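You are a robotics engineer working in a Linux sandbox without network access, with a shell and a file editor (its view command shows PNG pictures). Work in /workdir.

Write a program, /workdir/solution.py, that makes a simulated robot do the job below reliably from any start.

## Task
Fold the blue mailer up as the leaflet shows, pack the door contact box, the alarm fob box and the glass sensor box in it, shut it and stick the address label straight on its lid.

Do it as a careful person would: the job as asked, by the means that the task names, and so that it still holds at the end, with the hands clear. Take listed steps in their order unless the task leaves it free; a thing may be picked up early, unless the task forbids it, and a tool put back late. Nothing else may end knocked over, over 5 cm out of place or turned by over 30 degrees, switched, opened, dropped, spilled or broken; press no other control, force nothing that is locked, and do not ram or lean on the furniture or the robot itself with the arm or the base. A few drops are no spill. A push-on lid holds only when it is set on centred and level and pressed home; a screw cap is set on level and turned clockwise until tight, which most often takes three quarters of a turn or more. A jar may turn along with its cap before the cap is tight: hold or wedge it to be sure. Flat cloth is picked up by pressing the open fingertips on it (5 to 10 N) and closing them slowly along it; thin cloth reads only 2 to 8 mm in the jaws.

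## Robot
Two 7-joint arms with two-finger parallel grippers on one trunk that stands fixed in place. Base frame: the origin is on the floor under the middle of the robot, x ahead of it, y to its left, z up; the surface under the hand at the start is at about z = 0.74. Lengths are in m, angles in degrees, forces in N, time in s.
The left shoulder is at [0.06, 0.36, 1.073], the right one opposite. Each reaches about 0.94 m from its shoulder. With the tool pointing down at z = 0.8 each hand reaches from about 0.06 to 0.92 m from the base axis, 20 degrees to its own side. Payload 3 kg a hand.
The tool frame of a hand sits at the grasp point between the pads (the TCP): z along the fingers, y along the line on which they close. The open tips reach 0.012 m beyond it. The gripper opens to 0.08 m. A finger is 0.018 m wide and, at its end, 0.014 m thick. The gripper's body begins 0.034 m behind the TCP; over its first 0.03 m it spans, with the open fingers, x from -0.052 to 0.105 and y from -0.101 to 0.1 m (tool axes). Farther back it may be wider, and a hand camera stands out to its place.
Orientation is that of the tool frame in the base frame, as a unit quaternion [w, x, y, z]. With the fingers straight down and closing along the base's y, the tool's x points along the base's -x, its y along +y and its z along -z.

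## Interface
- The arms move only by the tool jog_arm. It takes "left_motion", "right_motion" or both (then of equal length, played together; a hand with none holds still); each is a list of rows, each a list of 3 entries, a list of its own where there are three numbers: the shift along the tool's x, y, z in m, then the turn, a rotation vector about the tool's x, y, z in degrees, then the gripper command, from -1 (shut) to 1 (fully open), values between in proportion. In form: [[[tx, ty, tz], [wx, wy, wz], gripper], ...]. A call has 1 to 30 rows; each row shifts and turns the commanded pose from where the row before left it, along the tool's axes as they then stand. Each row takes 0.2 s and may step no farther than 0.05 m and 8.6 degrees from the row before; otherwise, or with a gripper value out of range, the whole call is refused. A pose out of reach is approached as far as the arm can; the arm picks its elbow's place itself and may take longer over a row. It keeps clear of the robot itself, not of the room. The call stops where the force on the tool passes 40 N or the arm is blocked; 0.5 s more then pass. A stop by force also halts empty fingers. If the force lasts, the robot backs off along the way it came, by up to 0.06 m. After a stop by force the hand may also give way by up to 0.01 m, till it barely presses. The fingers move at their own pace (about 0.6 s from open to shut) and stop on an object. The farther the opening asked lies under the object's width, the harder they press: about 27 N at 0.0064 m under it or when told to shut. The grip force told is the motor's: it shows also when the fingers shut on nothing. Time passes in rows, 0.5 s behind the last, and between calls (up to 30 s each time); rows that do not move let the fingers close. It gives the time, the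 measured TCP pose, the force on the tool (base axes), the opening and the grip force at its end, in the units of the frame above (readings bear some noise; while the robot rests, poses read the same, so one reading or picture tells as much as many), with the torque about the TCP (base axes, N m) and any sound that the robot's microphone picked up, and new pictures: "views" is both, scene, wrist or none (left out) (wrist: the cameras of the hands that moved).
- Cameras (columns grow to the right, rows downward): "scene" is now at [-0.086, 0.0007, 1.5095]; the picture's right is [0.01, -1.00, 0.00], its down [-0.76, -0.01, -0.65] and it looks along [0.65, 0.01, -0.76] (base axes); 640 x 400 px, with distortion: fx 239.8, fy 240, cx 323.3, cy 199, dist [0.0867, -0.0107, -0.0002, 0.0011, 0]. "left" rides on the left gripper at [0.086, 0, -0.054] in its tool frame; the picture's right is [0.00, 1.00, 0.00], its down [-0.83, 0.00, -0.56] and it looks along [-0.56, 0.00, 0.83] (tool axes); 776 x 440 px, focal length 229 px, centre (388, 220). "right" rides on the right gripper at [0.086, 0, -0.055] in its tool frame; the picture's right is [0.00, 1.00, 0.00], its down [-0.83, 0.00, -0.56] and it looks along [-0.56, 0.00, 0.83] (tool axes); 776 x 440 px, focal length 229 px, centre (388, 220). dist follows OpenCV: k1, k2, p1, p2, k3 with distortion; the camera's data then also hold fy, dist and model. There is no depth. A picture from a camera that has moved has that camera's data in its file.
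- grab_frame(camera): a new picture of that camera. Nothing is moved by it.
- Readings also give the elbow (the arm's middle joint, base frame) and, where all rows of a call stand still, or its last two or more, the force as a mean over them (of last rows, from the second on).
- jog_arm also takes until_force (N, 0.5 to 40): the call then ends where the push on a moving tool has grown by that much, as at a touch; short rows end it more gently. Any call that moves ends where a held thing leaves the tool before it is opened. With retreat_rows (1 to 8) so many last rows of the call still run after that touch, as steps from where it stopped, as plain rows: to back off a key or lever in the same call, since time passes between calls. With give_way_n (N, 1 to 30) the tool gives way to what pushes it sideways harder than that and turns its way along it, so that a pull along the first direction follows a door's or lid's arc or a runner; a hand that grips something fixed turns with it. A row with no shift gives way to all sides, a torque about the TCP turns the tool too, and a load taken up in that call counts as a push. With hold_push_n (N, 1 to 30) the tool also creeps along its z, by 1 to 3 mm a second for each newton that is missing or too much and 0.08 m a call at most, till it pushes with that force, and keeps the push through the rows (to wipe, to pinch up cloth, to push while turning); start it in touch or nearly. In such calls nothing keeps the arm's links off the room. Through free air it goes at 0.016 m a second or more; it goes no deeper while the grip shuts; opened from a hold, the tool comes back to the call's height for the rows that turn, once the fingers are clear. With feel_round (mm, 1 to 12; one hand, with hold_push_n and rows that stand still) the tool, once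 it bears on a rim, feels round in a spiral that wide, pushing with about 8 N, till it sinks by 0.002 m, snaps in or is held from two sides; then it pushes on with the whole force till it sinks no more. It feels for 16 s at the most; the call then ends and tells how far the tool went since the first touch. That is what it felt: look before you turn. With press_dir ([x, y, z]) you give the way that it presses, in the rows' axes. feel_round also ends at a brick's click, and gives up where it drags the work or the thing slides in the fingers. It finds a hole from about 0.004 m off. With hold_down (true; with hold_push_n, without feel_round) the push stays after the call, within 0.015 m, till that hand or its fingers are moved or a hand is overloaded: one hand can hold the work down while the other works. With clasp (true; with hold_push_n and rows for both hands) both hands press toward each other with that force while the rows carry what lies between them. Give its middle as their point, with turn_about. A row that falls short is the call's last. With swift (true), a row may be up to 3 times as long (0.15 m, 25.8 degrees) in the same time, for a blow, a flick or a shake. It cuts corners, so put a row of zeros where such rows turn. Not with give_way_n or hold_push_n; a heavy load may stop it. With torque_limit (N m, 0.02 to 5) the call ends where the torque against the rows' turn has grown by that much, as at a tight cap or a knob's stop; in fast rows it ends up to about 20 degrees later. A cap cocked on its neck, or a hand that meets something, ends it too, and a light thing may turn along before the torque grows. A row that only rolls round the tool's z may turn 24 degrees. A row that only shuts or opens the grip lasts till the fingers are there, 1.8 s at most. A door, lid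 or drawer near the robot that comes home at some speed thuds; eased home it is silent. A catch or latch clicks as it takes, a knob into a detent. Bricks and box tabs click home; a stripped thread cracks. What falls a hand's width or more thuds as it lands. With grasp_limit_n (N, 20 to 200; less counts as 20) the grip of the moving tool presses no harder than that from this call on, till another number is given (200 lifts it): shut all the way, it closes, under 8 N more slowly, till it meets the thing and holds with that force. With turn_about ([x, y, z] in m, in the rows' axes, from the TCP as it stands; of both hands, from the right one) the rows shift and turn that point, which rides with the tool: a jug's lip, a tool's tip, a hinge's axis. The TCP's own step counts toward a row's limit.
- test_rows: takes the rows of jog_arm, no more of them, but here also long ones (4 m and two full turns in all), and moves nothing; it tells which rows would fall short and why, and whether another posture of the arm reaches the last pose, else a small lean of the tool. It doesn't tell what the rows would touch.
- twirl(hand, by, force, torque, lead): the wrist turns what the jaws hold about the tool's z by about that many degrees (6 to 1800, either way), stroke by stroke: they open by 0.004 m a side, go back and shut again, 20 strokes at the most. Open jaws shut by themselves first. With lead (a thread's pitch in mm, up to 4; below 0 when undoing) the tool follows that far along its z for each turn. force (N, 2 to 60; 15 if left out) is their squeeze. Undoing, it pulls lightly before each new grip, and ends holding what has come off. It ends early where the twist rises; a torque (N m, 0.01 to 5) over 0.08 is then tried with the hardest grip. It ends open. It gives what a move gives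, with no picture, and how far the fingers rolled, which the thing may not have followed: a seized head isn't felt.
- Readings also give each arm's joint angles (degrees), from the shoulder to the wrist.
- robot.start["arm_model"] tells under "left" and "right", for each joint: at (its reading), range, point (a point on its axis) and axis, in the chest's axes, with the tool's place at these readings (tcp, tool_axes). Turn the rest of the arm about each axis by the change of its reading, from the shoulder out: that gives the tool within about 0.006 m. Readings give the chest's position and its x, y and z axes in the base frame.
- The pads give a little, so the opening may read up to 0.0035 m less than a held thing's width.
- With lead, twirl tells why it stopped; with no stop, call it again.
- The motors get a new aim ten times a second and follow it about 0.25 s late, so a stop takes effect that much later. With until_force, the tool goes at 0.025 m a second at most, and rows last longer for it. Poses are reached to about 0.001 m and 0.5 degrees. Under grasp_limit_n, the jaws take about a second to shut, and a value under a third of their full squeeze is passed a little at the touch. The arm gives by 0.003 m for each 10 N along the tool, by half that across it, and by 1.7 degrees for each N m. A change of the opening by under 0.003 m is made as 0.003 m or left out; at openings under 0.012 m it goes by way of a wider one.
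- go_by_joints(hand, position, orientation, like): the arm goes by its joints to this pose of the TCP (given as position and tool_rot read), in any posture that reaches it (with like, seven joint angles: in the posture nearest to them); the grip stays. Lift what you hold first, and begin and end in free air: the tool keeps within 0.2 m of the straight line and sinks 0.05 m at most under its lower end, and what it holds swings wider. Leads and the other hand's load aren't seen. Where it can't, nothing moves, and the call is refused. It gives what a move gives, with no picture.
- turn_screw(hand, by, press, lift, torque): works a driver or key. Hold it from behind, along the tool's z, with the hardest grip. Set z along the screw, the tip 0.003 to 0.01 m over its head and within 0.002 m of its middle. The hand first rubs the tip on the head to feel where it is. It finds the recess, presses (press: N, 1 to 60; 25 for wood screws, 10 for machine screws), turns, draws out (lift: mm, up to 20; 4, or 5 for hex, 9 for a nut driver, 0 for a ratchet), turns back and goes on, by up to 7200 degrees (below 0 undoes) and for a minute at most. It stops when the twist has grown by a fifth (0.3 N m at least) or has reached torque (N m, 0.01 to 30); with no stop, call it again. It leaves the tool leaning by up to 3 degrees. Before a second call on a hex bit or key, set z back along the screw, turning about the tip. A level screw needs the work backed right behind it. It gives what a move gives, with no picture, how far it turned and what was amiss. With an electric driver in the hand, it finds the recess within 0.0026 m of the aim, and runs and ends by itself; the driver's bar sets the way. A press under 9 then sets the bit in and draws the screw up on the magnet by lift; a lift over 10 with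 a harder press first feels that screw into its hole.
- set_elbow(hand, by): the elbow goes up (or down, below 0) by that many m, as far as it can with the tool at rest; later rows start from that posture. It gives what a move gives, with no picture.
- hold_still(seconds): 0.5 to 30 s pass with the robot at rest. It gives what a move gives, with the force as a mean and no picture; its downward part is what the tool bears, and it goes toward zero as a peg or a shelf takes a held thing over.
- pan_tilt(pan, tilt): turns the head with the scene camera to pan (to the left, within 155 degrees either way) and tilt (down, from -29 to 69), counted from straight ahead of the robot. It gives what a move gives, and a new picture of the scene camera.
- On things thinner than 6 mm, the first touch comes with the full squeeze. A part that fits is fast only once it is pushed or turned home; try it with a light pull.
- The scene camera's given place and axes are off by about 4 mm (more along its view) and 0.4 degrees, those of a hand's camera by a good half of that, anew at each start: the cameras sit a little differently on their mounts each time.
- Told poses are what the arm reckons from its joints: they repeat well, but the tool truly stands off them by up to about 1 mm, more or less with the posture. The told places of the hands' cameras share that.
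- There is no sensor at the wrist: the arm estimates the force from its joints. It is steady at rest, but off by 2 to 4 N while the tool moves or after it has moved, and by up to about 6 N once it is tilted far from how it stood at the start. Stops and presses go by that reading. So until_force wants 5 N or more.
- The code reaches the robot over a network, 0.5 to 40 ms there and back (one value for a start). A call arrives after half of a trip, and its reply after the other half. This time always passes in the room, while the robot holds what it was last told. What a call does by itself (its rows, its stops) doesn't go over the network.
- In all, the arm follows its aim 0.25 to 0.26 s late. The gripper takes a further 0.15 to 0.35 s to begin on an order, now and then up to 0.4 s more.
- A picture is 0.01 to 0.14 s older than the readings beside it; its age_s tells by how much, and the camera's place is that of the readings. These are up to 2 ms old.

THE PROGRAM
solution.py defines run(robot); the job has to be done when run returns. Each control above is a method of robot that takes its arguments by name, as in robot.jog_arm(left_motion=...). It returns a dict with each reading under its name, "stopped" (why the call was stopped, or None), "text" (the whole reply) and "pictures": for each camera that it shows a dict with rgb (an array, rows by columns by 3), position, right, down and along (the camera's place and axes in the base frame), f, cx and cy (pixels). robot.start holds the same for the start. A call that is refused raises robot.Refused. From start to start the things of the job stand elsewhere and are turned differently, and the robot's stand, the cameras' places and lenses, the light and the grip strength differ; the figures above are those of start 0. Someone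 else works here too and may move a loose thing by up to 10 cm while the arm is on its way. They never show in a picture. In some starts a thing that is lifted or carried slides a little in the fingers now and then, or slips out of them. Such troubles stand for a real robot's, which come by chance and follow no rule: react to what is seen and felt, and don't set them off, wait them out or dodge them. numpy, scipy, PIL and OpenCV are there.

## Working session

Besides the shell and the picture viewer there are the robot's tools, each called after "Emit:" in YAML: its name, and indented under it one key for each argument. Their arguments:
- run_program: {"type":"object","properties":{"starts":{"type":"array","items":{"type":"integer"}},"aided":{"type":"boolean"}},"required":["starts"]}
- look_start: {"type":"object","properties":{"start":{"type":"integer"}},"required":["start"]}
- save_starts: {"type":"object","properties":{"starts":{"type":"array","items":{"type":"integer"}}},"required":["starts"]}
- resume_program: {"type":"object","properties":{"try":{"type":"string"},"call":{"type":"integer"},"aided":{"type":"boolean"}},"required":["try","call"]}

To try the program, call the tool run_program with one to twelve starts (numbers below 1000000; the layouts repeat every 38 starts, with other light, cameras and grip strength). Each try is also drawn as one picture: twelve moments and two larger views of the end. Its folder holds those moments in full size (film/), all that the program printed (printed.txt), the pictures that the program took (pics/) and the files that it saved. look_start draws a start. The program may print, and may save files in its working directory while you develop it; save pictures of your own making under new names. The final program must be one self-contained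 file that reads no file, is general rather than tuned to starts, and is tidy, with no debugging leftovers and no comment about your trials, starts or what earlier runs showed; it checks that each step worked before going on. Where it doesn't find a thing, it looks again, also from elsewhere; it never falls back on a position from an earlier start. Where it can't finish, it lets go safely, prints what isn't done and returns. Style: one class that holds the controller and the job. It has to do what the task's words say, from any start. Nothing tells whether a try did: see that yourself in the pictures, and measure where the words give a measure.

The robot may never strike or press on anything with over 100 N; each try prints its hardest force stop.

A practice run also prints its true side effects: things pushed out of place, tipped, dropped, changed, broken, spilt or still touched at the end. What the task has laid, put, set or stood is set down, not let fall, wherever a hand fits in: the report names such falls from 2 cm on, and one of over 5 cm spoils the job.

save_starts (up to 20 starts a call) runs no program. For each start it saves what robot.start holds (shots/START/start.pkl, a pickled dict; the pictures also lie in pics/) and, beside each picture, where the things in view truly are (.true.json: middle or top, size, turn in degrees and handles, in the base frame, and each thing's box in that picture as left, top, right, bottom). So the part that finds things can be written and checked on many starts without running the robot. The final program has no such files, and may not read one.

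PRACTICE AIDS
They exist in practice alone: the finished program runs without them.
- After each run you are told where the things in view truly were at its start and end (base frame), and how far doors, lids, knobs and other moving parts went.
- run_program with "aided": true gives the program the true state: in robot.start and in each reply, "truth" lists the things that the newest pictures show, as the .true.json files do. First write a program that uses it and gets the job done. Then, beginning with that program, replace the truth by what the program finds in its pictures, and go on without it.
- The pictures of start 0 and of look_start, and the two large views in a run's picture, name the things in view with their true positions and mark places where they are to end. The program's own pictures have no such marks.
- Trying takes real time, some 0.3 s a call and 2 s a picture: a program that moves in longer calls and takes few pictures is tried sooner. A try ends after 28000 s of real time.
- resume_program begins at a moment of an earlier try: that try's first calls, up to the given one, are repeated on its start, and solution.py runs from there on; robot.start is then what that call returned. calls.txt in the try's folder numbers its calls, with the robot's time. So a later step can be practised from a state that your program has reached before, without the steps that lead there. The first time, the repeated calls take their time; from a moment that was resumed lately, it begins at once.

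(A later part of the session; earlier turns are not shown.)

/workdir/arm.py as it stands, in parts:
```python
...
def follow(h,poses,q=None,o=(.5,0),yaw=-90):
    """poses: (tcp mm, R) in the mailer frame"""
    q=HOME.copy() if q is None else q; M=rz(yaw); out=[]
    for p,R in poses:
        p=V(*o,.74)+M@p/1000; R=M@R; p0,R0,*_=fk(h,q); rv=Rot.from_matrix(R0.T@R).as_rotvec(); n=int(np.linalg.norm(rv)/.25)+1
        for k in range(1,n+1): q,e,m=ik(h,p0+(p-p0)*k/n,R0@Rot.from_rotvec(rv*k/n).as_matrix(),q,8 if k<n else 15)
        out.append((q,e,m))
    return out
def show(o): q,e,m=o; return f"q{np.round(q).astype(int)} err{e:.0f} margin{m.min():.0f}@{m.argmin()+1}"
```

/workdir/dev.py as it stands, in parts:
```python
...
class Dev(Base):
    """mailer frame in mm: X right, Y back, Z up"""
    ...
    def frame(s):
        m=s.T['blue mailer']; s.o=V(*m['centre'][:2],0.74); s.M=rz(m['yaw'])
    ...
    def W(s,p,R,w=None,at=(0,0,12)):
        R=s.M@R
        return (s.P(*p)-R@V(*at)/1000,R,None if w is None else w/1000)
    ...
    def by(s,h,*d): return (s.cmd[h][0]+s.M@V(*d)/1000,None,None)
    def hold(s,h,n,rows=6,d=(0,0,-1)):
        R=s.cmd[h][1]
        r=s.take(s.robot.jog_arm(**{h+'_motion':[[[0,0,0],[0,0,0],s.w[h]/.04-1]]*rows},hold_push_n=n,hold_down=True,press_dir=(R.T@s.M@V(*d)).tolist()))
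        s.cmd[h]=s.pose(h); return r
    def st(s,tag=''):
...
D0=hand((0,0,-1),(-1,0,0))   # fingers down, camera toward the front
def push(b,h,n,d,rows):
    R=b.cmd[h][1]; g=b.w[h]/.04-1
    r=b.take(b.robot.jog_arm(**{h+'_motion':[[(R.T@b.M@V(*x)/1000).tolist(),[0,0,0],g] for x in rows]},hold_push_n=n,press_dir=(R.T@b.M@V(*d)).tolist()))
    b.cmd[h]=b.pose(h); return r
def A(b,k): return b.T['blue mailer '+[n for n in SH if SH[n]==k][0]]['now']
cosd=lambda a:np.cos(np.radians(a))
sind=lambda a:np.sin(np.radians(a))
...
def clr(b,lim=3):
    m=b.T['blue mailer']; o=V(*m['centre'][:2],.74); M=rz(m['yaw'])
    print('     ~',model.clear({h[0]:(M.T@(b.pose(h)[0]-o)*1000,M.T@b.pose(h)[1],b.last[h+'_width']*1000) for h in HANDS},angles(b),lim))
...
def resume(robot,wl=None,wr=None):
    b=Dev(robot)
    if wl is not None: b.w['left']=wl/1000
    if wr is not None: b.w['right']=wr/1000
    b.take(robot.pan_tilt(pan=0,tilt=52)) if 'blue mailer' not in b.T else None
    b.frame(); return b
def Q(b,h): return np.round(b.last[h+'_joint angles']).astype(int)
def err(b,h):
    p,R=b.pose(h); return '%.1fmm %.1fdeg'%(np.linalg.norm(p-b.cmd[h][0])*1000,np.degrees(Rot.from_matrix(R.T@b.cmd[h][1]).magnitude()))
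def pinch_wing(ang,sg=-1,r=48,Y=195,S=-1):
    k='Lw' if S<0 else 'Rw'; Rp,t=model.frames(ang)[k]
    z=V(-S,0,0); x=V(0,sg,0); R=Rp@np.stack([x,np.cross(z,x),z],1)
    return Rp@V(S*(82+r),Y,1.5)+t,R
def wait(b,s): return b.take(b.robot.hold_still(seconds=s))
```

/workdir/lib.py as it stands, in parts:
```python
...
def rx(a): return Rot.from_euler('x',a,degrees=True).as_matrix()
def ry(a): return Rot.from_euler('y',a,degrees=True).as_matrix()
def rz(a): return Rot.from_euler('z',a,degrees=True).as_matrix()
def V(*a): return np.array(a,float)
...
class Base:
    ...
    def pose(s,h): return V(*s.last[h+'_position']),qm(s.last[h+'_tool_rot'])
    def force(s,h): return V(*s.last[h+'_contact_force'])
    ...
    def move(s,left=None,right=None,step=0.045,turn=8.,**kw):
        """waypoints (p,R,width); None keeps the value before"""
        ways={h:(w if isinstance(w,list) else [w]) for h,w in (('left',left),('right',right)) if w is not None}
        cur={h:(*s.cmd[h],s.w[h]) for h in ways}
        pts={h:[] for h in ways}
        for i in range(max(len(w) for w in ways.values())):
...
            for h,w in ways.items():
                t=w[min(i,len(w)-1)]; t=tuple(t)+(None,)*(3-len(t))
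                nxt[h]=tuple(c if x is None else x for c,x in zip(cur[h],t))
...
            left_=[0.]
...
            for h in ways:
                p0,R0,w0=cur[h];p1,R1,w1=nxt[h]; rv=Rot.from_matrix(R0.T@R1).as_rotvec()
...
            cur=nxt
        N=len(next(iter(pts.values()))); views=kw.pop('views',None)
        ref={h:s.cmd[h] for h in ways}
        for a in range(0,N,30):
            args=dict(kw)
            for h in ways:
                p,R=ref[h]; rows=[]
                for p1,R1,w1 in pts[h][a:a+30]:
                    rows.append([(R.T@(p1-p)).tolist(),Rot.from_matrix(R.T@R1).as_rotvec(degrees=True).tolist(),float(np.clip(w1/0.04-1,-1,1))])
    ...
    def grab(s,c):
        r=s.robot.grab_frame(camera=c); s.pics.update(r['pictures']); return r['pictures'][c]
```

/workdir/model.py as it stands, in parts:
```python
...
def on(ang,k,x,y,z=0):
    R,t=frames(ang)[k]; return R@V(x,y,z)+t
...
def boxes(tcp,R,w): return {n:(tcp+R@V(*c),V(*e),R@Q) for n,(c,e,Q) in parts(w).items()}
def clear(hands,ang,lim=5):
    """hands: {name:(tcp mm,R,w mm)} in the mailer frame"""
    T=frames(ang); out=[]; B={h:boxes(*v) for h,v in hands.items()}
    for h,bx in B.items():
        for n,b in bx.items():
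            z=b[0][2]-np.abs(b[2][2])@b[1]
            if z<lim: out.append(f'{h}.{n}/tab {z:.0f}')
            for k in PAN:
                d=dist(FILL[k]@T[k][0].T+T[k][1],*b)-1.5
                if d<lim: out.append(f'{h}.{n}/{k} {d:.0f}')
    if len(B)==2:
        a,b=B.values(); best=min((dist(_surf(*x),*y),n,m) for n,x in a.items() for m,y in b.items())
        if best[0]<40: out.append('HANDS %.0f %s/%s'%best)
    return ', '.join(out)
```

```bash
cd /workdir; python3 - <<'EOF'
s=open('lib.py').read()
a=s.index("            nxt={}; n=1"); b=s.index("            cur=nxt")
s=s[:a]+'''            nxt={}; n=1e-6; d=1e-6
            for h,w in ways.items():
                t=w[min(i,len(w)-1)]; t=tuple(t)+(None,)*(3-len(t))
                nxt[h]=tuple(c if x is None else x for c,x in zip(cur[h],t))
                dp=np.linalg.norm(nxt[h][0]-cur[h][0]); da=np.degrees(Rot.from_matrix(cur[h][1].T@nxt[h][1]).magnitude())
                n=max(n,dp/step,da/turn); d=max(d,dp/.005,da/4)
            left_=[0.]
            while left_[-1]<1-1e-6: left_.append(left_[-1]+min(1/n,max(1/d,.7*left_[-1]),1))
            fr=1-np.array(left_[-2::-1])/left_[-1]
            for h in ways:
                p0,R0,w0=cur[h];p1,R1,w1=nxt[h]; rv=Rot.from_matrix(R0.T@R1).as_rotvec()
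                for f in fr: pts[h].append((p0+(p1-p0)*f,R0@Rot.from_rotvec(rv*f).as_matrix(),w0+(w1-w0)*f))
'''+s[b:]
open('lib.py','w').write(s)
EOF
cat > solution.py <<'EOF'
import sys; sys.path.insert(0,'/workdir')
from dev import *
@main
def run(robot):
    b=resume(robot,0,0); W=b.W
    H=rx(20)@D0
    b.move(right=[b.by('right',0,0,25),W((120,100,60),ry(15)@rz(90)@D0),W((30,-45,60),H),W((20,-45,15),H)]); b.st()
    b.move(right=W((20,-45,7),H),step=.0015); b.hold('right',20); b.st('hold')
    def ang(B): return dict(B=B,Lw=np.interp(B,[0,30,90,120,150],[62,60,15,0,-25]),L=np.interp(B,[90,150],[0,-30]))
    for a in range(0,120,20):
        b.move(left=[W(*pinch_wing(ang(B)),0,(0,0,0)) for B in np.linspace(a,a+20,8)[1:]]); b.st(str(a+20)); print('  ',Q(b,'left'),err(b,'left'))
    b.grab('scene')
EOF
```

```text
(no output)
```

Emit:
resume_program:
  try: "020_start29"
  call: 13
  aided: true

```text
start 29: the program ran to its end; ended at 39 s after 3 calls; force stops 1, the hardest at 40 N; side effects: post box is still touched; post box left dust is still touched; picture: runs/021_start29/film.png
truly, at the start (base frame, m): blue mailer middle [0.574, 0.039, 0.741], turned -93.0 degrees; door contact box middle [0.563, 0.531, 0.753], turned -172.0 degrees; blue mailer inside top [0.578, 0.039, 0.743], turned -93.0 degrees; alarm fob box middle [0.577, 0.454, 0.752], turned -169.0 degrees; glass sensor box middle [0.592, 0.378, 0.753], turned -166.0 degrees; address label middle [0.615, -0.351, 0.815], turned -119.0 degrees; blue mailer right back ear middle [0.661, -0.082, 0.741], turned to 0.0 degrees (shut 90.0, open 0.0); blue mailer right lid wing middle [0.756, -0.079, 0.741], turned to 0.0 degrees (shut 90.0, open 0.0); blue mailer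 right wall top middle [0.565, -0.128, 0.741], turned to 0.0 degrees (shut 90.0, open 0.0); blue mailer right outer wall middle [0.567, -0.089, 0.741], turned to -0.0 degrees (shut 90.0, open 0.0); blue mailer right inner wall middle [0.563, -0.166, 0.741], turned to 0.0 degrees (shut 90.0, open 0.0); blue mailer back wall middle [0.669, 0.034, 0.741], turned to -0.0 degrees (shut 90.0, open 0.0); blue mailer lid middle [0.762, 0.029, 0.741], turned to -0.0 degrees (shut 90.0, open 0.0); blue mailer tuck flap middle [0.851, 0.024, 0.741], turned to -0.0 degrees (shut 90.0, open 0.0); label feeder middle [0.649, -0.369, 0.777], turned -119.0 degrees; blue mailer right front ear middle [0.475, -0.072, 0.741], turned to -0.0 degrees (shut 90.0, open 0.0)
truly, at the end (base frame, m): blue mailer middle [0.577, 0.037, 0.742], turned -93.0 degrees; door contact box middle [0.563, 0.531, 0.753], turned -172.0 degrees; alarm fob box middle [0.577, 0.454, 0.752], turned -169.0 degrees; glass sensor box middle [0.592, 0.378, 0.753], turned -166.0 degrees; blue mailer left lid wing middle [0.769, 0.122, 0.765], turned to 61.3 degrees (shut 90.0, open 0.0); blue mailer front wall middle [0.483, 0.042, 0.742], turned to 0.3 degrees (shut 90.0, open 0.0); blue mailer right front ear middle [0.478, -0.074, 0.742], turned to 0.3 degrees (shut 90.0, open 0.0); blue mailer left back ear middle [0.676, 0.148, 0.742], turned to 0.0 degrees (shut 90.0, open 0.0); blue mailer lid middle [0.764, 0.027, 0.742], turned to -0.4 degrees (shut 90.0, open 0.0); blue mailer right outer wall middle [0.57, -0.092, 0.742], turned to 0.1 degrees (shut 90.0, open 0.0); blue mailer tuck flap middle [0.853, 0.022, 0.742], turned to 0.1 degrees (shut 90.0, open 0.0); blue mailer left front ear middle [0.49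, 0.158, 0.742], turned to 0.0 degrees (shut 90.0, open 0.0); blue mailer back wall middle [0.671, 0.032, 0.742], turned to 0.2 degrees (shut 90.0, open 0.0); blue mailer left outer wall middle [0.584, 0.166, 0.742], turned to -0.1 degrees (shut 90.0, open 0.0); blue mailer right wall top middle [0.568, -0.131, 0.742], turned to 0.0 degrees (shut 90.0, open 0.0); blue mailer right back ear middle [0.664, -0.084, 0.742], turned to 0.4 degrees (shut 90.0, open 0.0)
truly, parts that move: blue mailer right back ear turns from 90 (shut) to 0 (open) degrees: 0 at the start, 0 to 0.4 on the way, 0.4 at the end; blue mailer right lid wing turns from 90 (shut) to 0 (open) degrees: 0 at the start, 0 to 0.2 on the way, 0.2 at the end; blue mailer right wall top turns from 90 (shut) to 0 (open) degrees: 0 at the start, 0 to 0 on the way, 0 at the end; blue mailer right outer wall turns from 90 (shut) to 0 (open) degrees: -0 at the start, -0 to 0.2 on the way, 0.1 at the end; blue mailer right inner wall turns from 90 (shut) to 0 (open) degrees: 0 at the start, 0 to 0 on the way, 0 at the end; blue mailer back wall turns from 90 (shut) to 0 (open) degrees: -0 at the start, -0 to 0.2 on the way, 0.2 at the end; blue mailer lid turns from 90 (shut) to 0 (open) degrees: -0 at the start, -0.4 to -0 on the way, -0.4 at the end; blue mailer tuck flap turns from 90 (shut) to 0 (open) degrees: -0 at the start, -0 to 0.1 on the way, 0.1 at the end
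STOP c1 [Lw61] M[3 0 2] -93/0 l[-95. 193. 29.8] f[-1 -2 0] w3 r[ 22.1 -46.8 6.7] f[-2 0 2] w8 in row 30 (right hand): the force on the tool passed its limit
stopped in row 30 (right hand): the force on the tool passed its limit at 40 N (the readings are from after the stop); the commanded pose is now the measured one
     ~ l.tip+/Lw 0, l.tip-/Lw -1, r.tip+/0 1, r.tip+/F 3, r.tip-/0 1, r.tip-/F 3
```

```bash
cd /workdir; cat >> dev.py <<'EOF'
def off(b,h,*d):
    b.move(**{h:b.by(h,*d)}); b.cmd[h]=b.pose(h)
EOF
cat > solution.py <<'EOF'
import sys; sys.path.insert(0,'/workdir')
from dev import *
@main
def run(robot):
    b=resume(robot,0,0); W=b.W
    H=rx(20)@D0
    off(b,'right',0,0,30)
    b.move(right=[W((120,100,60),ry(15)@rz(90)@D0),W((30,-45,60),H),W((20,-45,12),H)]); b.st()
    b.move(right=W((20,-45,6),H),step=.0015); b.hold('right',20); b.st('hold')
    def ang(B): return dict(B=B,Lw=np.interp(B,[0,30,90,120,150],[62,60,15,0,-25]),L=np.interp(B,[90,150],[0,-30]))
    for a in range(0,120,20):
        b.move(left=[W(*pinch_wing(ang(B),r=45),0,(0,0,0)) for B in np.linspace(a,a+20,8)[1:]]); b.st(str(a+20)); print('  ',Q(b,'left'),err(b,'left'))
    b.grab('scene')
EOF
```

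```text
(no output)
```

Emit:
resume_program:
  try: "020_start29"
  call: 13
  aided: true

```text
start 29: the program ran to its end; ended at 61 s after 11 calls; force stops 0; side effects: post box is still touched; post box left dust is still touched; picture: runs/022_start29/film.png
truly, at the start (base frame, m): blue mailer middle [0.574, 0.039, 0.741], turned -93.0 degrees; door contact box middle [0.563, 0.531, 0.753], turned -172.0 degrees; blue mailer inside top [0.578, 0.039, 0.743], turned -93.0 degrees; alarm fob box middle [0.577, 0.454, 0.752], turned -169.0 degrees; glass sensor box middle [0.592, 0.378, 0.753], turned -166.0 degrees; address label middle [0.615, -0.351, 0.815], turned -119.0 degrees; blue mailer right back ear middle [0.661, -0.082, 0.741], turned to 0.0 degrees (shut 90.0, open 0.0); blue mailer right lid wing middle [0.756, -0.079, 0.741], turned to 0.0 degrees (shut 90.0, open 0.0); blue mailer right wall top middle [0.565, -0.128, 0.741], turned to 0.0 degrees (shut 90.0, open 0.0); blue mailer right outer wall middle [0.567, -0.089, 0.741], turned to -0.0 degrees (shut 90.0, open 0.0); blue mailer right inner wall middle [0.563, -0.166, 0.741], turned to 0.0 degrees (shut 90.0, open 0.0); blue mailer back wall middle [0.669, 0.034, 0.741], turned to -0.0 degrees (shut 90.0, open 0.0); blue mailer lid middle [0.762, 0.029, 0.741], turned to -0.0 degrees (shut 90.0, open 0.0); blue mailer tuck flap middle [0.851, 0.024, 0.741], turned to -0.0 degrees (shut 90.0, open 0.0); label feeder middle [0.649, -0.369, 0.777], turned -119.0 degrees; blue mailer right front ear middle [0.475, -0.072, 0.741], turned to -0.0 degrees (shut 90.0, open 0.0)
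truly, at the end (base frame, m): blue mailer middle [0.577, 0.039, 0.742], turned -93.0 degrees; door contact box middle [0.563, 0.531, 0.753], turned -172.0 degrees; alarm fob box middle [0.577, 0.454, 0.752], turned -169.0 degrees; glass sensor box middle [0.592, 0.378, 0.753], turned -166.0 degrees; blue mailer left lid wing middle [0.592, 0.147, 0.862], turned to 1.4 degrees (shut 90.0, open 0.0); blue mailer front wall middle [0.483, 0.043, 0.742], turned to 1.3 degrees (shut 90.0, open 0.0); blue mailer back wall middle [0.62, 0.037, 0.775], turned to 115.4 degrees (shut 90.0, open 0.0); blue mailer left back ear middle [0.626, 0.154, 0.774], turned to 0.0 degrees (shut 90.0, open 0.0); blue mailer right front ear middle [0.479, -0.073, 0.742], turned to 0.3 degrees (shut 90.0, open 0.0); blue mailer right outer wall middle [0.572, -0.09, 0.743], turned to 0.7 degrees (shut 90.0, open 0.0); blue mailer lid middle [0.588, 0.039, 0.862], turned to -9.4 degrees (shut 90.0, open 0.0); blue mailer left outer wall middle [0.583, 0.168, 0.743], turned to 0.6 degrees (shut 90.0, open 0.0); blue mailer left wall top middle [0.585, 0.207, 0.743], turned to -0.0 degrees (shut 90.0, open 0.0); blue mailer right back ear middle [0.616, -0.079, 0.774], turned to 0.4 degrees (shut 90.0, open 0.0); blue mailer left front ear middle [0.489, 0.16, 0.742], turned to 0.0 degrees (shut 90.0, open 0.0); blue mailer left inner wall middle [0.586, 0.245, 0.744], turned to -0.0 degrees (shut 90.0, open 0.0)
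truly, parts that move: blue mailer right back ear turns from 90 (shut) to 0 (open) degrees: 0 at the start, 0 to 0.4 on the way, 0.4 at the end; blue mailer right lid wing turns from 90 (shut) to 0 (open) degrees: 0 at the start, 0 to 0.4 on the way, 0.4 at the end; blue mailer right wall top turns from 90 (shut) to 0 (open) degrees: 0 at the start, 0 to 0 on the way, 0 at the end; blue mailer right outer wall turns from 90 (shut) to 0 (open) degrees: -0 at the start, -0 to 1.3 on the way, 0.7 at the end; blue mailer right inner wall turns from 90 (shut) to 0 (open) degrees: 0 at the start, 0 to 0 on the way, 0 at the end; blue mailer back wall turns from 90 (shut) to 0 (open) degrees: -0 at the start, -0 to 115.4 on the way, 115.4 at the end; blue mailer lid turns from 90 (shut) to 0 (open) degrees: -0 at the start, -9.4 to 7.9 on the way, -9.4 at the end; blue mailer tuck flap turns from 90 (shut) to 0 (open) degrees: -0 at the start, -0 to 0.1 on the way, 0.1 at the end
c2 [Lw61] M[3 0 2] -93/0 l[-95. 193. 30.] f[-1 -1 1] w3 r[ 21.3 -45.5 11.1] f[-1 -1 2] w0 
hold c4 [Lw62] M[3 0 2] -93/0 l[-95. 193. 30.1] f[-2 0 1] w3 r[ 21.2 -45.4 6.2] f[ 3 -6 20] w0 
20 c5 [F5 B9 L6 Ro1 Lw60] M[2 1 6] -93/5 l[-97. 178. 75.8] f[-1 2 -3] w3 r[ 20.3 -44.9 6.5] f[ 1 -4 19] w0 
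   [-11  50  32  99  19  15 -20] 1.7mm 0.5deg
40 c6 [F5 B27 L8 Ro1 Lo1 Lw53] M[1 0 7] -93/5 l[-102.1 149. 110.7] f[-4 7 -1] w3 r[ 19.9 -45.4 6.5] f[ 2 -5 19] w0 
   [-36  61  58 115  12  -9 -42] 3.0mm 0.5deg
60 c7 [F2 B54 L4 Lw38] M[1 0 4] -93/3 l[-107.9 110.8 130.4] f[-7 4 -1] w3 r[ 20. -45.3 6.3] f[ 1 -5 18] w0 
   [-57  87  70 124 -10  -8 -62] 1.5mm 0.4deg
80 c8 [F2 B76 L2 Lw23] M[1 0 3] -93/2 l[-111.6 70.5 138.5] f[-5 1 -2] w3 r[ 20. -45.3 6.2] f[ 2 -5 19] w0 
   [ -67   98   74  126    7   10 -105] 1.3mm 0.6deg
100 c9 [F1 B97 L-3 Lw11] M[1 0 3] -93/1 l[-113.3 35.9 136.1] f[-5 1 -1] w3 r[ 20. -45.2 6.2] f[ 2 -6 19] w0 
   [ -68   92   71  123   16   30 -128] 1.4mm 0.5deg
120 c10 [F1 B115 L-9 Lw1] M[1 0 2] -93/1 l[-113.7 7.3 126.2] f[-5 4 0] w3 r[ 19.9 -45.2 6.1] f[ 2 -6 19] w0 
   [ -66   86   68  121   18   42 -139] 1.4mm 1.1deg
```

```bash
cd /workdir; cat > solution.py <<'EOF'
import sys; sys.path.insert(0,'/workdir')
from dev import *
@main
def run(robot):
    b=resume(robot,0,0); W=b.W
    off(b,'right',0,-25,22); b.st('off')
    b.move(right=[W((150,-130,50),rx(20)@D0),W((250,-130,150),D0)]); b.st()
    def ang(B): return dict(B=B,Lw=np.interp(B,[0,30,90,120,150],[62,60,15,0,-25]),L=np.interp(B,[90,120,150],[0,-15,-50]))
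    for a in (120,130,140):
        b.move(left=[W(*pinch_wing(ang(B),r=45),0,(0,0,0)) for B in np.linspace(a,a+10,8)[1:]]); b.st(str(a+10)); print('  ',Q(b,'left'),err(b,'left'),b.last['left_ft_torque'])
    wait(b,3); b.grab('scene'); b.st(); clr(b)
    def back(B): return dict(B=B,Lw=np.interp(B,[90,150],[-25,-25]),L=np.interp(B,[90,150],[-20,-50]))
    b.move(left=[W(*pinch_wing(back(B),r=45),0,(0,0,0)) for B in np.linspace(150,90,20)[1:]]); b.st('back')
    p,R=pinch_wing(back(90),r=45)
    b.move(left=[W(p,R,50,(0,0,0))]*3); b.st('open')
    b.move(left=W(p-R[:,2]*60,R,50,(0,0,0))); b.grab('scene'); b.st('free')
EOF
```

```text
(no output)
```

Emit:
resume_program:
  try: "022_start29"
  call: 23
  aided: true

```text
start 29: the program ran to its end; ended at 88 s after 12 calls; force stops 0; side effects: none; picture: runs/023_start29/film.png
truly, at the start (base frame, m): blue mailer middle [0.574, 0.039, 0.741], turned -93.0 degrees; door contact box middle [0.563, 0.531, 0.753], turned -172.0 degrees; blue mailer inside top [0.578, 0.039, 0.743], turned -93.0 degrees; alarm fob box middle [0.577, 0.454, 0.752], turned -169.0 degrees; glass sensor box middle [0.592, 0.378, 0.753], turned -166.0 degrees; address label middle [0.615, -0.351, 0.815], turned -119.0 degrees; blue mailer right back ear middle [0.661, -0.082, 0.741], turned to 0.0 degrees (shut 90.0, open 0.0); blue mailer right lid wing middle [0.756, -0.079, 0.741], turned to 0.0 degrees (shut 90.0, open 0.0); blue mailer right wall top middle [0.565, -0.128, 0.741], turned to 0.0 degrees (shut 90.0, open 0.0); blue mailer right outer wall middle [0.567, -0.089, 0.741], turned to -0.0 degrees (shut 90.0, open 0.0); blue mailer right inner wall middle [0.563, -0.166, 0.741], turned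 to 0.0 degrees (shut 90.0, open 0.0); blue mailer back wall middle [0.669, 0.034, 0.741], turned to -0.0 degrees (shut 90.0, open 0.0); blue mailer lid middle [0.762, 0.029, 0.741], turned to -0.0 degrees (shut 90.0, open 0.0); blue mailer tuck flap middle [0.851, 0.024, 0.741], turned to -0.0 degrees (shut 90.0, open 0.0); label feeder middle [0.649, -0.369, 0.777], turned -119.0 degrees; blue mailer right front ear middle [0.475, -0.072, 0.741], turned to -0.0 degrees (shut 90.0, open 0.0)
truly, at the end (base frame, m): blue mailer middle [0.56, 0.045, 0.741], turned -101.0 degrees; door contact box middle [0.563, 0.531, 0.753], turned -172.0 degrees; blue mailer inside top [0.563, 0.044, 0.743], turned -101.0 degrees; alarm fob box middle [0.577, 0.454, 0.752], turned -169.0 degrees; glass sensor box middle [0.592, 0.378, 0.753], turned -166.0 degrees; address label middle [0.615, -0.351, 0.815], turned -119.0 degrees; blue mailer left lid wing middle [0.687, 0.131, 0.858], turned to -4.3 degrees (shut 90.0, open 0.0); blue mailer left back ear middle [0.648, 0.147, 0.774], turned to -1.3 degrees (shut 90.0, open 0.0); blue mailer left inner wall middle [0.598, 0.247, 0.743], turned to 0.4 degrees (shut 90.0, open 0.0); blue mailer left wall top middle [0.591, 0.21, 0.742], turned to 0.5 degrees (shut 90.0, open 0.0); blue mailer left outer wall middle [0.584, 0.172, 0.742], turned to 0.5 degrees (shut 90.0, open 0.0); blue mailer right inner wall middle [0.521, -0.157, 0.743], turned to 0.4 degrees (shut 90.0, open 0.0); blue mailer lid middle [0.665, 0.025, 0.859], turned to -17.7 degrees (shut 90.0, open 0.0); blue mailer right wall top middle [0.528, -0.12, 0.742], turned to 0.4 degrees (shut 90.0, open 0.0); blue mailer tuck flap middle [0.712, 0.016, 0.934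], turned to 0.1 degrees (shut 90.0, open 0.0); blue mailer back wall middle [0.626, 0.032, 0.776], turned to 75.4 degrees (shut 90.0, open 0.0)
truly, parts that move: blue mailer right back ear turns from 90 (shut) to 0 (open) degrees: 0 at the start, 0 to 0.4 on the way, 0.4 at the end; blue mailer right lid wing turns from 90 (shut) to 0 (open) degrees: 0 at the start, 0 to 0.4 on the way, 0.4 at the end; blue mailer right wall top turns from 90 (shut) to 0 (open) degrees: 0 at the start, 0 to 0.4 on the way, 0.4 at the end; blue mailer right outer wall turns from 90 (shut) to 0 (open) degrees: -0 at the start, -1.3 to 1.3 on the way, -1.3 at the end; blue mailer right inner wall turns from 90 (shut) to 0 (open) degrees: 0 at the start, 0 to 0.4 on the way, 0.4 at the end; blue mailer back wall turns from 90 (shut) to 0 (open) degrees: -0 at the start, -0 to 141.9 on the way, 75.4 at the end; blue mailer lid turns from 90 (shut) to 0 (open) degrees: -0 at the start, -43.7 to 7.9 on the way, -17.7 at the end; blue mailer tuck flap turns from 90 (shut) to 0 (open) degrees: -0 at the start, -0 to 0.1 on the way, 0.1 at the end
off c1 [B110 L-5 Lw2] M[ 1 -13 2] -94/0 l[-113.1 6.3 127.9] f[-4 -1 4] w3 r[ 19.4 -70.4 20.8] f[-1 -3 0] w0 
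c2 [B108 L-3 Lw2] M[ 1 -17 2] -95/0 l[-112.9 6.2 128.6] f[-4 -2 5] w3 r[ 250.7 -130.4 149.4] f[-2 0 0] w0 
130 c3 [B118 L-15 Lw-6] M[ 1 -17 2] -95/0 l[-113.4 1.4 125.6] f[-7 -4 15] w3 r[ 250.6 -130.5 149.4] f[-3 -1 1] w0 
   [ -62   82   66  114   15   54 -133] 5.6mm 0.9deg [0.16, -0.32, 0.46]
140 c4 [B132 L-32 Lw-16] M[ 3 -15 3] -95/1 l[-111.8 -2.1 116.7] f[-5 -6 12] w3 r[ 250.5 -130.4 149.4] f[-3 1 2] w0 
   [ -57   82   64  107   12   64 -130] 5.0mm 1.5deg [0.17, -0.13, 0.37]
150 c5 [B140 L-42 Lo1 Lb-6 Lw-24] M[ 3 -15 3] -95/1 l[-110.9 -1.8 110.2] f[-7 -5 18] w3 r[ 250.7 -130.6 149.5] f[-2 0 2] w0 
   [ -51   82   62   99   10   74 -127] 6.8mm 1.7deg [-0.03, -0.06, 0.51]
c6 [B142 L-44 Lf1 Lb-12 Lw-24] M[ 3 -14 3] -95/1 l[-110.3 -2.4 108.3] f[-6 -5 12] w3 r[ 250.4 -130.5 149.4] f[-3 0 1] w0 
     ~ l.cam/tab -8, l.cam/Lo 1, l.cam/Lt -2, l.cam/Li -9, l.tip+/Lw -1, l.tip-/Lw 0
back c8 [B86 L-18 Lo2 Lb-1 Lw-17] M[ -5 -17 8] -101/3 l[-110.4 92.7 128.1] f[-3 -2 -2] w3 r[ 250.5 -130.2 149.3] f[-2 0 0] w0 
open c9 [B75 L-18 Lb-1 Lw-4] M[ -5 -17 1] -101/0 l[-110.6 92.8 128. ] f[-3 -2 -2] w50 r[ 250.5 -130.2 149.3] f[-2 0 0] w0 
free c10 [B75 L-18 Lb-1 Lw-4] M[ -5 -17 1] -101/0 l[-164.4 116.7 118.7] f[-3 -2 -2] w50 r[ 250.5 -130.2 149.3] f[-1 -1 1] w0
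```

```bash
cd /workdir; python3 - <<'EOF'
s=open('dev.py').read()
s=s.replace("def pinch_wing(ang,sg=-1,r=48,Y=195,S=-1):","def pinch_wing(ang,sg=-1,r=48,Y=195,S=-1,phi=0):").replace("z=V(-S,0,0); x=V(0,sg,0); R=","z=V(-S*cosd(phi),-sind(phi),0); x=V(-S*sind(phi),cosd(phi),0)*sg; R=")
open('dev.py','w').write(s)
s=open('model.py').read()
s=s.replace("def clear(hands,ang,lim=5):","def clear(hands,ang,lim=5,skip=()):").replace("    return ', '.join(out)","    return ', '.join(o for o in out if not any(k in o for k in skip))")
open('model.py','w').write(s)
EOF
cat > t1.py <<'EOF'
from dev import *
import arm
H=rx(22)@D0; hold=(V(30,-50,6)-H[:,2]*12,H,0)
for phi,Y,r in ((12,212,50),(20,212,52),(25,212,52)):
    Bs=[0,15,30,50,70,90,110,125,140,150]
    angs=[dict(B=B,Lw=np.interp(B,[0,30,90,150],[62,50,5,-25]),L=np.interp(B,[90,150],[0,-48])) for B in Bs]+[dict(B=B,Lw=-25,L=L) for B,L in ((120,-35),(90,-20))]
    ps=[pinch_wing(a,-1,r,Y,phi=phi) for a in angs]
    res=arm.follow('left',[(V(-150,150,150),D0)]+ps,o=(.45,0))[1:]
    print(phi)
    for a,p,r in zip(angs,ps,res): print(a['B'],p[0].round(),arm.show(r),model.clear({'l':(*p,3),'r':hold},a,10,('+/Lw','-/Lw','r.tip','r.fin')))
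EOF
python3 t1.py
```

```text
12
0 [-105.  212.   46.] q[ 4 46 15 97 27 46 -8] err0 margin53@2 
15 [-110.  196.   81.] q[ -1  37  21 112  42  30 -29] err0 margin62@4 
30 [-114.  172.  111.] q[ -9  31  32 121  68  20 -62] err0 margin53@6 
50 [-123.  135.  137.] q[ -18   25   36  129   99   34 -111] err0 margin45@4 
70 [-129.   95.  151.] q[ -18   21   29  137  101   55 -137] err0 margin37@4 
90 [-132.   55.  155.] q[ -15   21   22  139   93   68 -159] err0 margin35@4 
110 [-132.   33.  150.] q[ -12   21   18  138   84   72 -162] err0 margin36@4 
125 [-131.   19.  142.] q[ -10   23   17  137   77   74 -164] err0 margin37@4 
140 [-129.    7.  131.] q[  -9   25   16  135   70   74 -166] err0 margin39@4 
150 [-127.    1.  122.] q[  -9   26   17  133   66   74 -168] err0 margin41@4 r.rear/L 7
120 [-127.   52.  143.] q[  -8   33   14  120   62   85 -147] err0 margin54@4 
90 [-127.  107.  142.] q[  -6   43   11  105   63   95 -130] err0 margin56@2 
20
0 [-106.  212.   47.] q[ 5 50 13 89 25 59 -6] err0 margin49@2 
15 [-111.  196.   83.] q[  2  38  16 107  36  42 -24] err0 margin61@2 
30 [-115.  172.  112.] q[ -2  29  22 119  55  29 -49] err0 margin55@4 
50 [-125.  134.  138.] q[-11  23  29 128  86  34 -97] err0 margin46@4 
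70 [-131.   95.  151.] q[ -11   18   24  136   95   50 -130] err0 margin38@4 
90 [-134.   54.  155.] q[  -9   16   18  140   92   62 -154] err0 margin34@4 
110 [-134.   34.  150.] q[  -7   17   15  140   83   66 -158] err0 margin34@4 
125 [-133.   19.  142.] q[  -5   18   14  139   77   68 -161] err0 margin35@4 
140 [-131.    8.  131.] q[  -4   20   13  137   71   68 -164] err0 margin37@4 
150 [-129.    2.  122.] q[  -3   21   13  136   67   68 -166] err0 margin38@4 r.rear/L 7
120 [-129.   53.  143.] q[  -3   29   11  122   61   80 -145] err0 margin52@4 
90 [-129.  108.  142.] q[  -3   40    8  105   59   92 -129] err0 margin59@2 
25
0 [-106.  212.   47.] q[ 5 53 13 83 23 67 -5] err0 margin46@2 
15 [-111.  196.   83.] q[  4  39  14 103  33  49 -21] err0 margin60@2 
30 [-115.  172.  112.] q[  1  30  18 117  48  35 -43] err0 margin57@4 
50 [-125.  134.  138.] q[ -7  22  25 128  78  35 -89] err0 margin46@4 
70 [-131.   95.  151.] q[  -8   17   22  135   91   47 -124] err0 margin39@4 
90 [-134.   54.  155.] q[  -6   14   17  141   91   57 -151] err0 margin33@4 
110 [-134.   34.  150.] q[  -4   14   14  141   83   61 -156] err0 margin33@4 
125 [-133.   19.  142.] q[  -2   15   13  140   77   63 -159] err0 margin34@4 
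140 [-131.    8.  131.] q[  -1   17   12  139   72   63 -163] err0 margin35@4 
150 [-129.    2.  122.] q[   0   18   12  138   68   63 -165] err0 margin36@4 r.rear/L 7
120 [-129.   53.  143.] q[  -1   26    9  123   60   77 -144] err0 margin51@4 
90 [-129.  108.  142.] q[  -1   38    7  106   57   89 -128] err0 margin61@2 
```

```bash
cd /workdir; cat > stages.py <<'EOF'
from dev import *
TCP=(0,0,0)
def see(b):
    b.grab('scene'); b.frame()
def peel(b,h,edge,d,R,rad,top=50):
    """edge point (x,y), d inward unit"""
    W=b.W; d=V(*d,0); e=V(*edge,0); toe=V(0,14*np.sign(R[:,1]@d),12)
    b.move(**{h:W(e+2*d,R,0,toe)},step=.001)
    n=int(np.radians(top)*rad/1.5)+1; rows=[(0,0,0)]*5+[1.5*(d*sind(a)+V(0,0,cosd(a))) for a in np.arange(n)*top/n]
    push(b,h,11,d,rows[:30]); push(b,h,9,d,rows[30:]); b.st('peel')
    off(b,h,*(-35*d)); b.st('off')
def front(b):
    W=b.W; H=rx(-35)@D0; R=rz(90)@D0; toe=(0,-14,12); X=60
    b.move(right=W((X,-170,150),R,0),left=W((-150,60,200),H,0))
    b.move(right=W((X,-135,8),R,0,toe),left=[W((-35,38,100),H,0),W((-35,38,14),H,0)])
    b.move(right=W((X,-135,0),R,0,toe),left=W((-35,38,8),H,0),step=.0015)
    b.hold('left',25); b.st('hold')
    peel(b,'right',(X,-129),(0,1),R,70)
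    def at(t,r=52): return W(model.on({'F':t},'F',X,-59-r,0),rx(np.interp(t,[15,50,130,160],[20,35,35,25]))@D0,0,(-9,0,12))
    def go(a,c): b.move(right=[at(x) for x in np.linspace(a,c,int(abs(a-c)/4)+2)[1:]])
    b.move(right=[W((X,-160,50),rx(20)@D0),W((X,-145,14),rx(20)@D0,0,(-9,0,12)),at(15)]); b.st(); clr(b)
    go(15,60); b.st(); go(60,135); b.st(); clr(b)
    for t in range(138,157,3):
        go(t-3,t); print(t,A(b,'F'),(b.M.T@b.force('right')).round(1),end=' | ')
    wait(b,3); b.st('over'); go(t,70); b.st('rest')
    b.move(right=[W((X,-130,60),rx(35)@D0),W((X+50,-130,150),D0)]); off(b,'left',0,20,30); b.st()
def wingpose(ang): return pinch_wing(ang,-1,50,211,phi=20)
def wing(b):
    W=b.W; H=ry(15)@rz(90)@D0; toe=(0,-14,12); Y=199
    b.move(left=[b.by('left',0,40,80),W((-170,Y,120),D0,0)],right=[W((150,0,170),D0),W((120,Y,120),H,0)])
    see(b)
    b.move(left=W((-151,Y,8),D0,0,toe),right=W((62,Y,11),H,0))
    b.move(left=W((-151,Y,0),D0,0,toe),right=W((62,Y,5),H,0),step=.0015)
    b.hold('right',25); b.st('hold')
    peel(b,'left',(-144.5,Y),(1,0),D0,62)
    R=wingpose({'Lw':60})[1]
    def at(t,r=42): return W(model.on({'Lw':t},'Lw',-82-r,207,0),R,80,(0,40,12))
    b.move(left=[W((-165,207,40),R,80,(0,40,12)),W((-152,207,14),R,80,(0,40,12))]); b.st(); clr(b)
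    b.move(left=[at(t,r) for t,r in zip(np.linspace(17,60,12),np.linspace(54,39,12))]); b.st(); clr(b)
    p,R=wingpose({'Lw':60})
    b.move(left=W(p,R,12,TCP),step=.005)
    b.move(left=[W(p,R,0,TCP)]*3); b.st('pinch'); print(b.last['left_grip_force'],Q(b,'left'))
    off(b,'right',0,0,30)
def side_hold(b,h,n=20):
    S=1 if h=='right' else -1; H=ry(-12*S)@rz(90*S)@D0; W=b.W
    b.move(**{h:[W((S*225,0,130),H,50),W((S*225,0,10),H,50)]}); b.move(**{h:W((S*225,0,5),H,50)},step=.0015); b.hold(h,n); b.st('side')
def back(b):
    W=b.W
    b.move(right=b.by('right',30,0,90)); side_hold(b,'right')
    def ang(B): return dict(B=B,Lw=np.interp(B,[0,30,90,150],[60,48,5,-25]),L=np.interp(B,[90,150],[0,-48]))
    for a,c in ((0,15),(15,30),(30,60),(60,100),(100,135),(135,147),(147,152),(152,157)):
        b.move(left=[W(*wingpose(ang(B)),0,TCP) for B in np.linspace(a,c,int((c-a)/2.5)+1)[1:]]); b.st(str(c))
        if c in(60,100,157): print('  ',Q(b,'left'),err(b,'left'))
    wait(b,3); b.st(); clr(b)
    def bk(B): return dict(B=B,Lw=np.interp(B,[88,110],[-8,-25]),L=np.interp(B,[88,150],[-18,-48]))
    b.move(left=[W(*wingpose(bk(B)),0,TCP) for B in np.linspace(157,88,24)[1:]]); b.st('back')
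    p,R=wingpose(bk(88))
    b.move(left=[W(p,R,40,TCP)]*3+[W(p-R[:,2]*60,R,40,TCP)]); b.grab('scene'); b.st('free')
EOF
cat > solution.py <<'EOF'
import sys; sys.path.insert(0,'/workdir')
from stages import *
@main
def run(robot):
    b=Dev(robot); b.frame()
    front(b); wing(b); back(b)
EOF
```

```text
(no output)
```

Emit:
run_program:
  starts: [29]
  aided: true

```text
start 29: the program ran to its end; ended at 137 s after 53 calls; force stops 0; side effects: post box right inner is still touched; picture: runs/024_start29/film.png
truly, at the start (base frame, m): blue mailer middle [0.574, 0.039, 0.741], turned -93.0 degrees; door contact box middle [0.563, 0.531, 0.753], turned -172.0 degrees; blue mailer inside top [0.578, 0.039, 0.743], turned -93.0 degrees; alarm fob box middle [0.577, 0.454, 0.752], turned -169.0 degrees; glass sensor box middle [0.592, 0.378, 0.753], turned -166.0 degrees; address label middle [0.615, -0.351, 0.815], turned -119.0 degrees; blue mailer right back ear middle [0.661, -0.082, 0.741], turned to 0.0 degrees (shut 90.0, open 0.0); blue mailer right lid wing middle [0.756, -0.079, 0.741], turned to 0.0 degrees (shut 90.0, open 0.0); blue mailer right wall top middle [0.565, -0.128, 0.741], turned to 0.0 degrees (shut 90.0, open 0.0); blue mailer right outer wall middle [0.567, -0.089, 0.741], turned to -0.0 degrees (shut 90.0, open 0.0); blue mailer right inner wall middle [0.563, -0.166, 0.741], turned to 0.0 degrees (shut 90.0, open 0.0); blue mailer back wall middle [0.669, 0.034, 0.741], turned to -0.0 degrees (shut 90.0, open 0.0); blue mailer lid middle [0.762, 0.029, 0.741], turned to -0.0 degrees (shut 90.0, open 0.0); blue mailer tuck flap middle [0.851, 0.024, 0.741], turned to -0.0 degrees (shut 90.0, open 0.0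); label feeder middle [0.649, -0.369, 0.777], turned -119.0 degrees; blue mailer right front ear middle [0.475, -0.072, 0.741], turned to -0.0 degrees (shut 90.0, open 0.0)
truly, at the end (base frame, m): blue mailer middle [0.575, 0.039, 0.742], turned -93.0 degrees; door contact box middle [0.563, 0.531, 0.753], turned -172.0 degrees; blue mailer inside top [0.579, 0.039, 0.743], turned -93.0 degrees; alarm fob box middle [0.577, 0.454, 0.752], turned -169.0 degrees; glass sensor box middle [0.592, 0.378, 0.753], turned -166.0 degrees; address label middle [0.615, -0.351, 0.815], turned -119.0 degrees; blue mailer right inner wall middle [0.564, -0.167, 0.741], turned to 0.0 degrees (shut 90.0, open 0.0); blue mailer right wall top middle [0.566, -0.128, 0.741], turned to -0.0 degrees (shut 90.0, open 0.0); blue mailer right outer wall middle [0.568, -0.09, 0.741], turned to -0.0 degrees (shut 90.0, open 0.0); blue mailer right back ear middle [0.662, -0.082, 0.742], turned to 0.0 degrees (shut 90.0, open 0.0); blue mailer right front ear middle [0.476, -0.072, 0.742], turned to 0.0 degrees (shut 90.0, open 0.0); blue mailer left back ear middle [0.674, 0.15, 0.742], turned to 0.0 degrees (shut 90.0, open 0.0); blue mailer left wall top middle [0.584, 0.207, 0.742], turned to -0.0 degrees (shut 90.0, open 0.0); blue mailer left inner wall middle [0.586, 0.245, 0.742], turned to 0.0 degrees (shut 90.0, open 0.0); label feeder middle [0.649, -0.369, 0.777], turned -119.0 degrees; blue mailer left outer wall middle [0.582, 0.168, 0.742], turned to 0.0 degrees (shut 90.0, open 0.0)
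truly, parts that move: blue mailer right back ear turns from 90 (shut) to 0 (open) degrees: 0 at the start, 0 to 0 on the way, 0 at the end; blue mailer right lid wing turns from 90 (shut) to 0 (open) degrees: 0 at the start, 0 to 0 on the way, 0 at the end; blue mailer right wall top turns from 90 (shut) to 0 (open) degrees: 0 at the start, 0 to 0.3 on the way, -0 at the end; blue mailer right outer wall turns from 90 (shut) to 0 (open) degrees: -0 at the start, -0 to -0 on the way, -0 at the end; blue mailer right inner wall turns from 90 (shut) to 0 (open) degrees: 0 at the start, 0 to 0 on the way, 0 at the end; blue mailer back wall turns from 90 (shut) to 0 (open) degrees: -0 at the start, -0 to -0 on the way, 0 at the end; blue mailer lid turns from 90 (shut) to 0 (open) degrees: -0 at the start, -0 to -0 on the way, 0 at the end; blue mailer tuck flap turns from 90 (shut) to 0 (open) degrees: -0 at the start, -0 to -0 on the way, -0 at the end
 -1.8  1.3] | 144 0.0 [-1.4 -2.1  1.7] | 147 0.0 [-0.8 -1.5  1.9] | 150 0.0 [-2.  -2.1  1.2] | 153 0.0 [-2.8 -1.8  1. ] | 156 0.0 [-2.3 -0.9  1.6] | over c19 [] M[1 3 1] -93/0 l[-34.4 40.8 7.9] f[-4 -7 24] w0 r[ 60.3 -19.2 19.2] f[-2 -1 1] w0 
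rest c20 [] M[1 3 1] -93/0 l[-34.3 40.9 7.9] f[-4 -9 26] w0 r[ 60.9 -84.9 43.6] f[-4 -1 2] w0 
c22 [] M[1 3 2] -93/0 l[-35.1 59. 26.5] f[-1 -3 -1] w0 r[ 110. -128.5 148.4] f[-1 1 2] w0 
hold c26 [] M[ 0 -1 1] -93/0 l[-31.2 28.8 8.1] f[ 1 1 10] w0 r[151. 10.5 9.3] f[-1 -1 1] w0 
peel c29 [] M[ 0 -1 1] -93/0 l[67.7 45.7 45.7] f[-2 2 1] w0 r[151.2 9. 3.1] f[ 3 -4 18] w0 
off c30 [] M[-1 -2 2] -93/0 l[33.3 45.7 44.6] f[ 0 -2 0] w0 r[150.4 8.6 3.1] f[ 1 -3 18] w0 
c31 [] M[-1 -2 2] -93/0 l[-101. 174.4 57.3] f[-1 -3 0] w71 r[150.4 8.6 3.1] f[ 2 -3 18] w0 
     ~ r.tip+/Ro 0, r.tip-/tab 3, r.tip-/Ro -0, r.tip-/Rt -0
c32 [] M[-1 -2 2] -93/0 l[-77.6 172.4 63.6] f[-2 -3 -1] w80 r[150.4 8.6 3.2] f[ 1 -2 18] w0 
     ~ r.tip+/Ro 0, r.tip-/Ro 0, r.tip-/Rt 0
pinch c34 [] M[-1 -2 2] -93/0 l[-112.6 172.1 47.7] f[-1 -1 0] w0 r[150.4 8.6 3.2] f[ 1 -3 18] w0 
25.7 [ 0 78 27 37  0 88  4]
side c39 [] M[-1 -2 2] -93/0 l[-112.7 171.8 47.6] f[ 0 -2 0] w0 r[224.7 0.4 4.8] f[ 3 -6 20] w50 
15 c40 [] M[-1 -2 2] -93/0 l[-112.5 159.9 83.2] f[-2 -1 0] w0 r[224.7 0.4 4.8] f[ 2 -6 20] w50 
30 c41 [] M[-1 -2 2] -93/0 l[-113.4 141.2 114.4] f[ 0 -1 -1] w0 r[224.7 0.4 4.8] f[ 2 -6 20] w50 
60 c42 [] M[-1 -2 2] -93/0 l[-118.4 87.5 155.3] f[-2 -1 -2] w0 r[224.7 0.4 4.8] f[ 2 -6 20] w50 
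   [-51  57  66 118   9  23 -60] 35.2mm 6.0deg
100 c43 [] M[-1 -2 2] -93/0 l[-122.2 14.4 168.9] f[-2 -1 0] w0 r[224.7 0.4 4.8] f[ 3 -6 20] w50 
   [-66  71  74 126  -5  34 -94] 36.6mm 6.3deg
135 c44 [] M[-1 -2 2] -93/0 l[-122.1 -22.3 151.8] f[-2 0 1] w0 r[224.7 0.4 4.8] f[ 2 -6 20] w50 
147 c45 [] M[-1 -2 2] -93/0 l[-121.7 -31.9 141.1] f[-3 -1 1] w0 r[224.7 0.4 4.8] f[ 2 -6 20] w50 
152 c46 [] M[-1 -2 2] -93/0 l[-121.9 -37.8 136. ] f[-3 -1 0] w0 r[224.7 0.4 4.8] f[ 2 -6 20] w50 
157 c47 [] M[-1 -2 2] -93/0 l[-122.3 -47.8 130.2] f[-2 -1 0] w0 r[224.7 0.4 4.8] f[ 3 -7 21] w50 
   [ -65   72   72  125  -16   51 -112] 39.7mm 6.0deg
c48 [] M[-1 -2 2] -93/0 l[-122.3 -47.8 130.2] f[-2 -1 0] w0 r[224.7 0.4 4.8] f[ 2 -6 20] w50 
     ~ r.tip+/tab 3, r.tip+/Ri 0, r.tip-/tab 3, r.tip-/Ri 0
back c50 [] M[-1 -2 2] -93/0 l[-122. 62.9 161.3] f[-2 -3 0] w0 r[224.7 0.5 4.8] f[ 2 -6 19] w50 
free c51 [] M[-1 -2 2] -93/0 l[-175.5 78.5 182.4] f[ 0 -3 0] w40 r[224.6 0.5 4.8] f[ 3 -6 20] w50
```

```bash
cd /workdir; head -14 runs/024_start29/printed.txt | cut -c1-220
```

```text
hold c4 [] M[0 2 1] -93/0 l[-34.9 40.2 8.1] f[ -5 -10 24] w0 r[ 59.7 -149.8 0.3] f[0 0 0] w0 
peel c7 [] M[0 2 1] -93/0 l[-34.8 40.4 8. ] f[-4 -8 26] w0 r[ 59.7 -53.8 54.7] f[0 0 0] w0 
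off c8 [] M[0 2 1] -93/0 l[-34.7 40.4 8. ] f[-4 -8 26] w0 r[ 59.6 -89.5 54.5] f[-1 -1 0] w0 
c9 [] M[0 2 1] -93/0 l[-34.7 40.5 8. ] f[-4 -8 26] w0 r[ 60.1 -117.8 10.3] f[-2 0 2] w0 
     ~ l.tip+/tab 3, l.tip+/0 -0, l.tip-/tab 3, l.tip-/0 -0
c10 [] M[0 2 1] -93/0 l[-34.7 40.6 8. ] f[-4 -9 26] w0 r[ 60.4 -93.3 40.5] f[-2 0 1] w0 
c11 [] M[1 2 1] -93/0 l[-34.6 40.7 8. ] f[-5 -8 25] w0 r[ 59.8 -30.7 33.7] f[-2 -1 2] w0 
     ~ l.tip+/tab 3, l.tip+/0 -0, l.tip-/tab 3, l.tip-/0 -0, HANDS 32 cam/body
138 0.0 [-1.7 -1.5  1.8] | 141 0.0 [-1.6 -1.8  1.3] | 144 0.0 [-1.4 -2.1  1.7] | 147 0.0 [-0.8 -1.5  1.9] | 150 0.0 [-2.  -2.1  1.2] | 153 0.0 [-2.8 -1.8  1. ] | 156 0.0 [-2.3 -0.9  1.6] | over c19 [] M[1 3 1] -93/0 l[-3
rest c20 [] M[1 3 1] -93/0 l[-34.3 40.9 7.9] f[-4 -9 26] w0 r[ 60.9 -84.9 43.6] f[-4 -1 2] w0 
c22 [] M[1 3 2] -93/0 l[-35.1 59. 26.5] f[-1 -3 -1] w0 r[ 110. -128.5 148.4] f[-1 1 2] w0 
hold c26 [] M[ 0 -1 1] -93/0 l[-31.2 28.8 8.1] f[ 1 1 10] w0 r[151. 10.5 9.3] f[-1 -1 1] w0 
peel c29 [] M[ 0 -1 1] -93/0 l[67.7 45.7 45.7] f[-2 2 1] w0 r[151.2 9. 3.1] f[ 3 -4 18] w0 
off c30 [] M[-1 -2 2] -93/0 l[33.3 45.7 44.6] f[ 0 -2 0] w0 r[150.4 8.6 3.1] f[ 1 -3 18] w0 
```

```bash
cd /workdir; sed -n 20,30p runs/024_start29/calls.txt; cat >> dev.py <<'EOF'
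_mv=Base.move
def _move(s,left=None,right=None,**kw):
    r=_mv(s,left,right,**kw)
    for h,w in (('left',left),('right',right)):
        if w is not None and np.linalg.norm(s.pose(h)[0]-s.cmd[h][0])>.012:
            s.st('SHORT'); print(h,err(s,h),Q(s,h),r['text'][:600]); raise SystemExit
    return r
Dev.move=_move
EOF
cat > solution.py <<'EOF'
import sys; sys.path.insert(0,'/workdir')
from stages import *
@main
def run(robot):
    b=resume(robot,0,0); b.st(); print(Q(b,'left'),Q(b,'right'))
    W=b.W; H=ry(15)@rz(90)@D0; toe=(0,-14,12); Y=199
    r=b.move(left=[b.by('left',0,40,80),W((-170,Y,120),D0,0)],right=[W((150,0,170),D0),W((120,Y,120),H,0)]); print(r['text'][:900])
EOF
```

```text
20 51.7 s jog_arm
21 54.8 s jog_arm
22 56.3 s jog_arm
23 59.0 s jog_arm
24 59.0 s grab_frame
25 61.3 s jog_arm
26 63.0 s jog_arm
27 64.7 s jog_arm
28 67.0 s jog_arm
29 73.5 s jog_arm
30 76.6 s jog_arm
```

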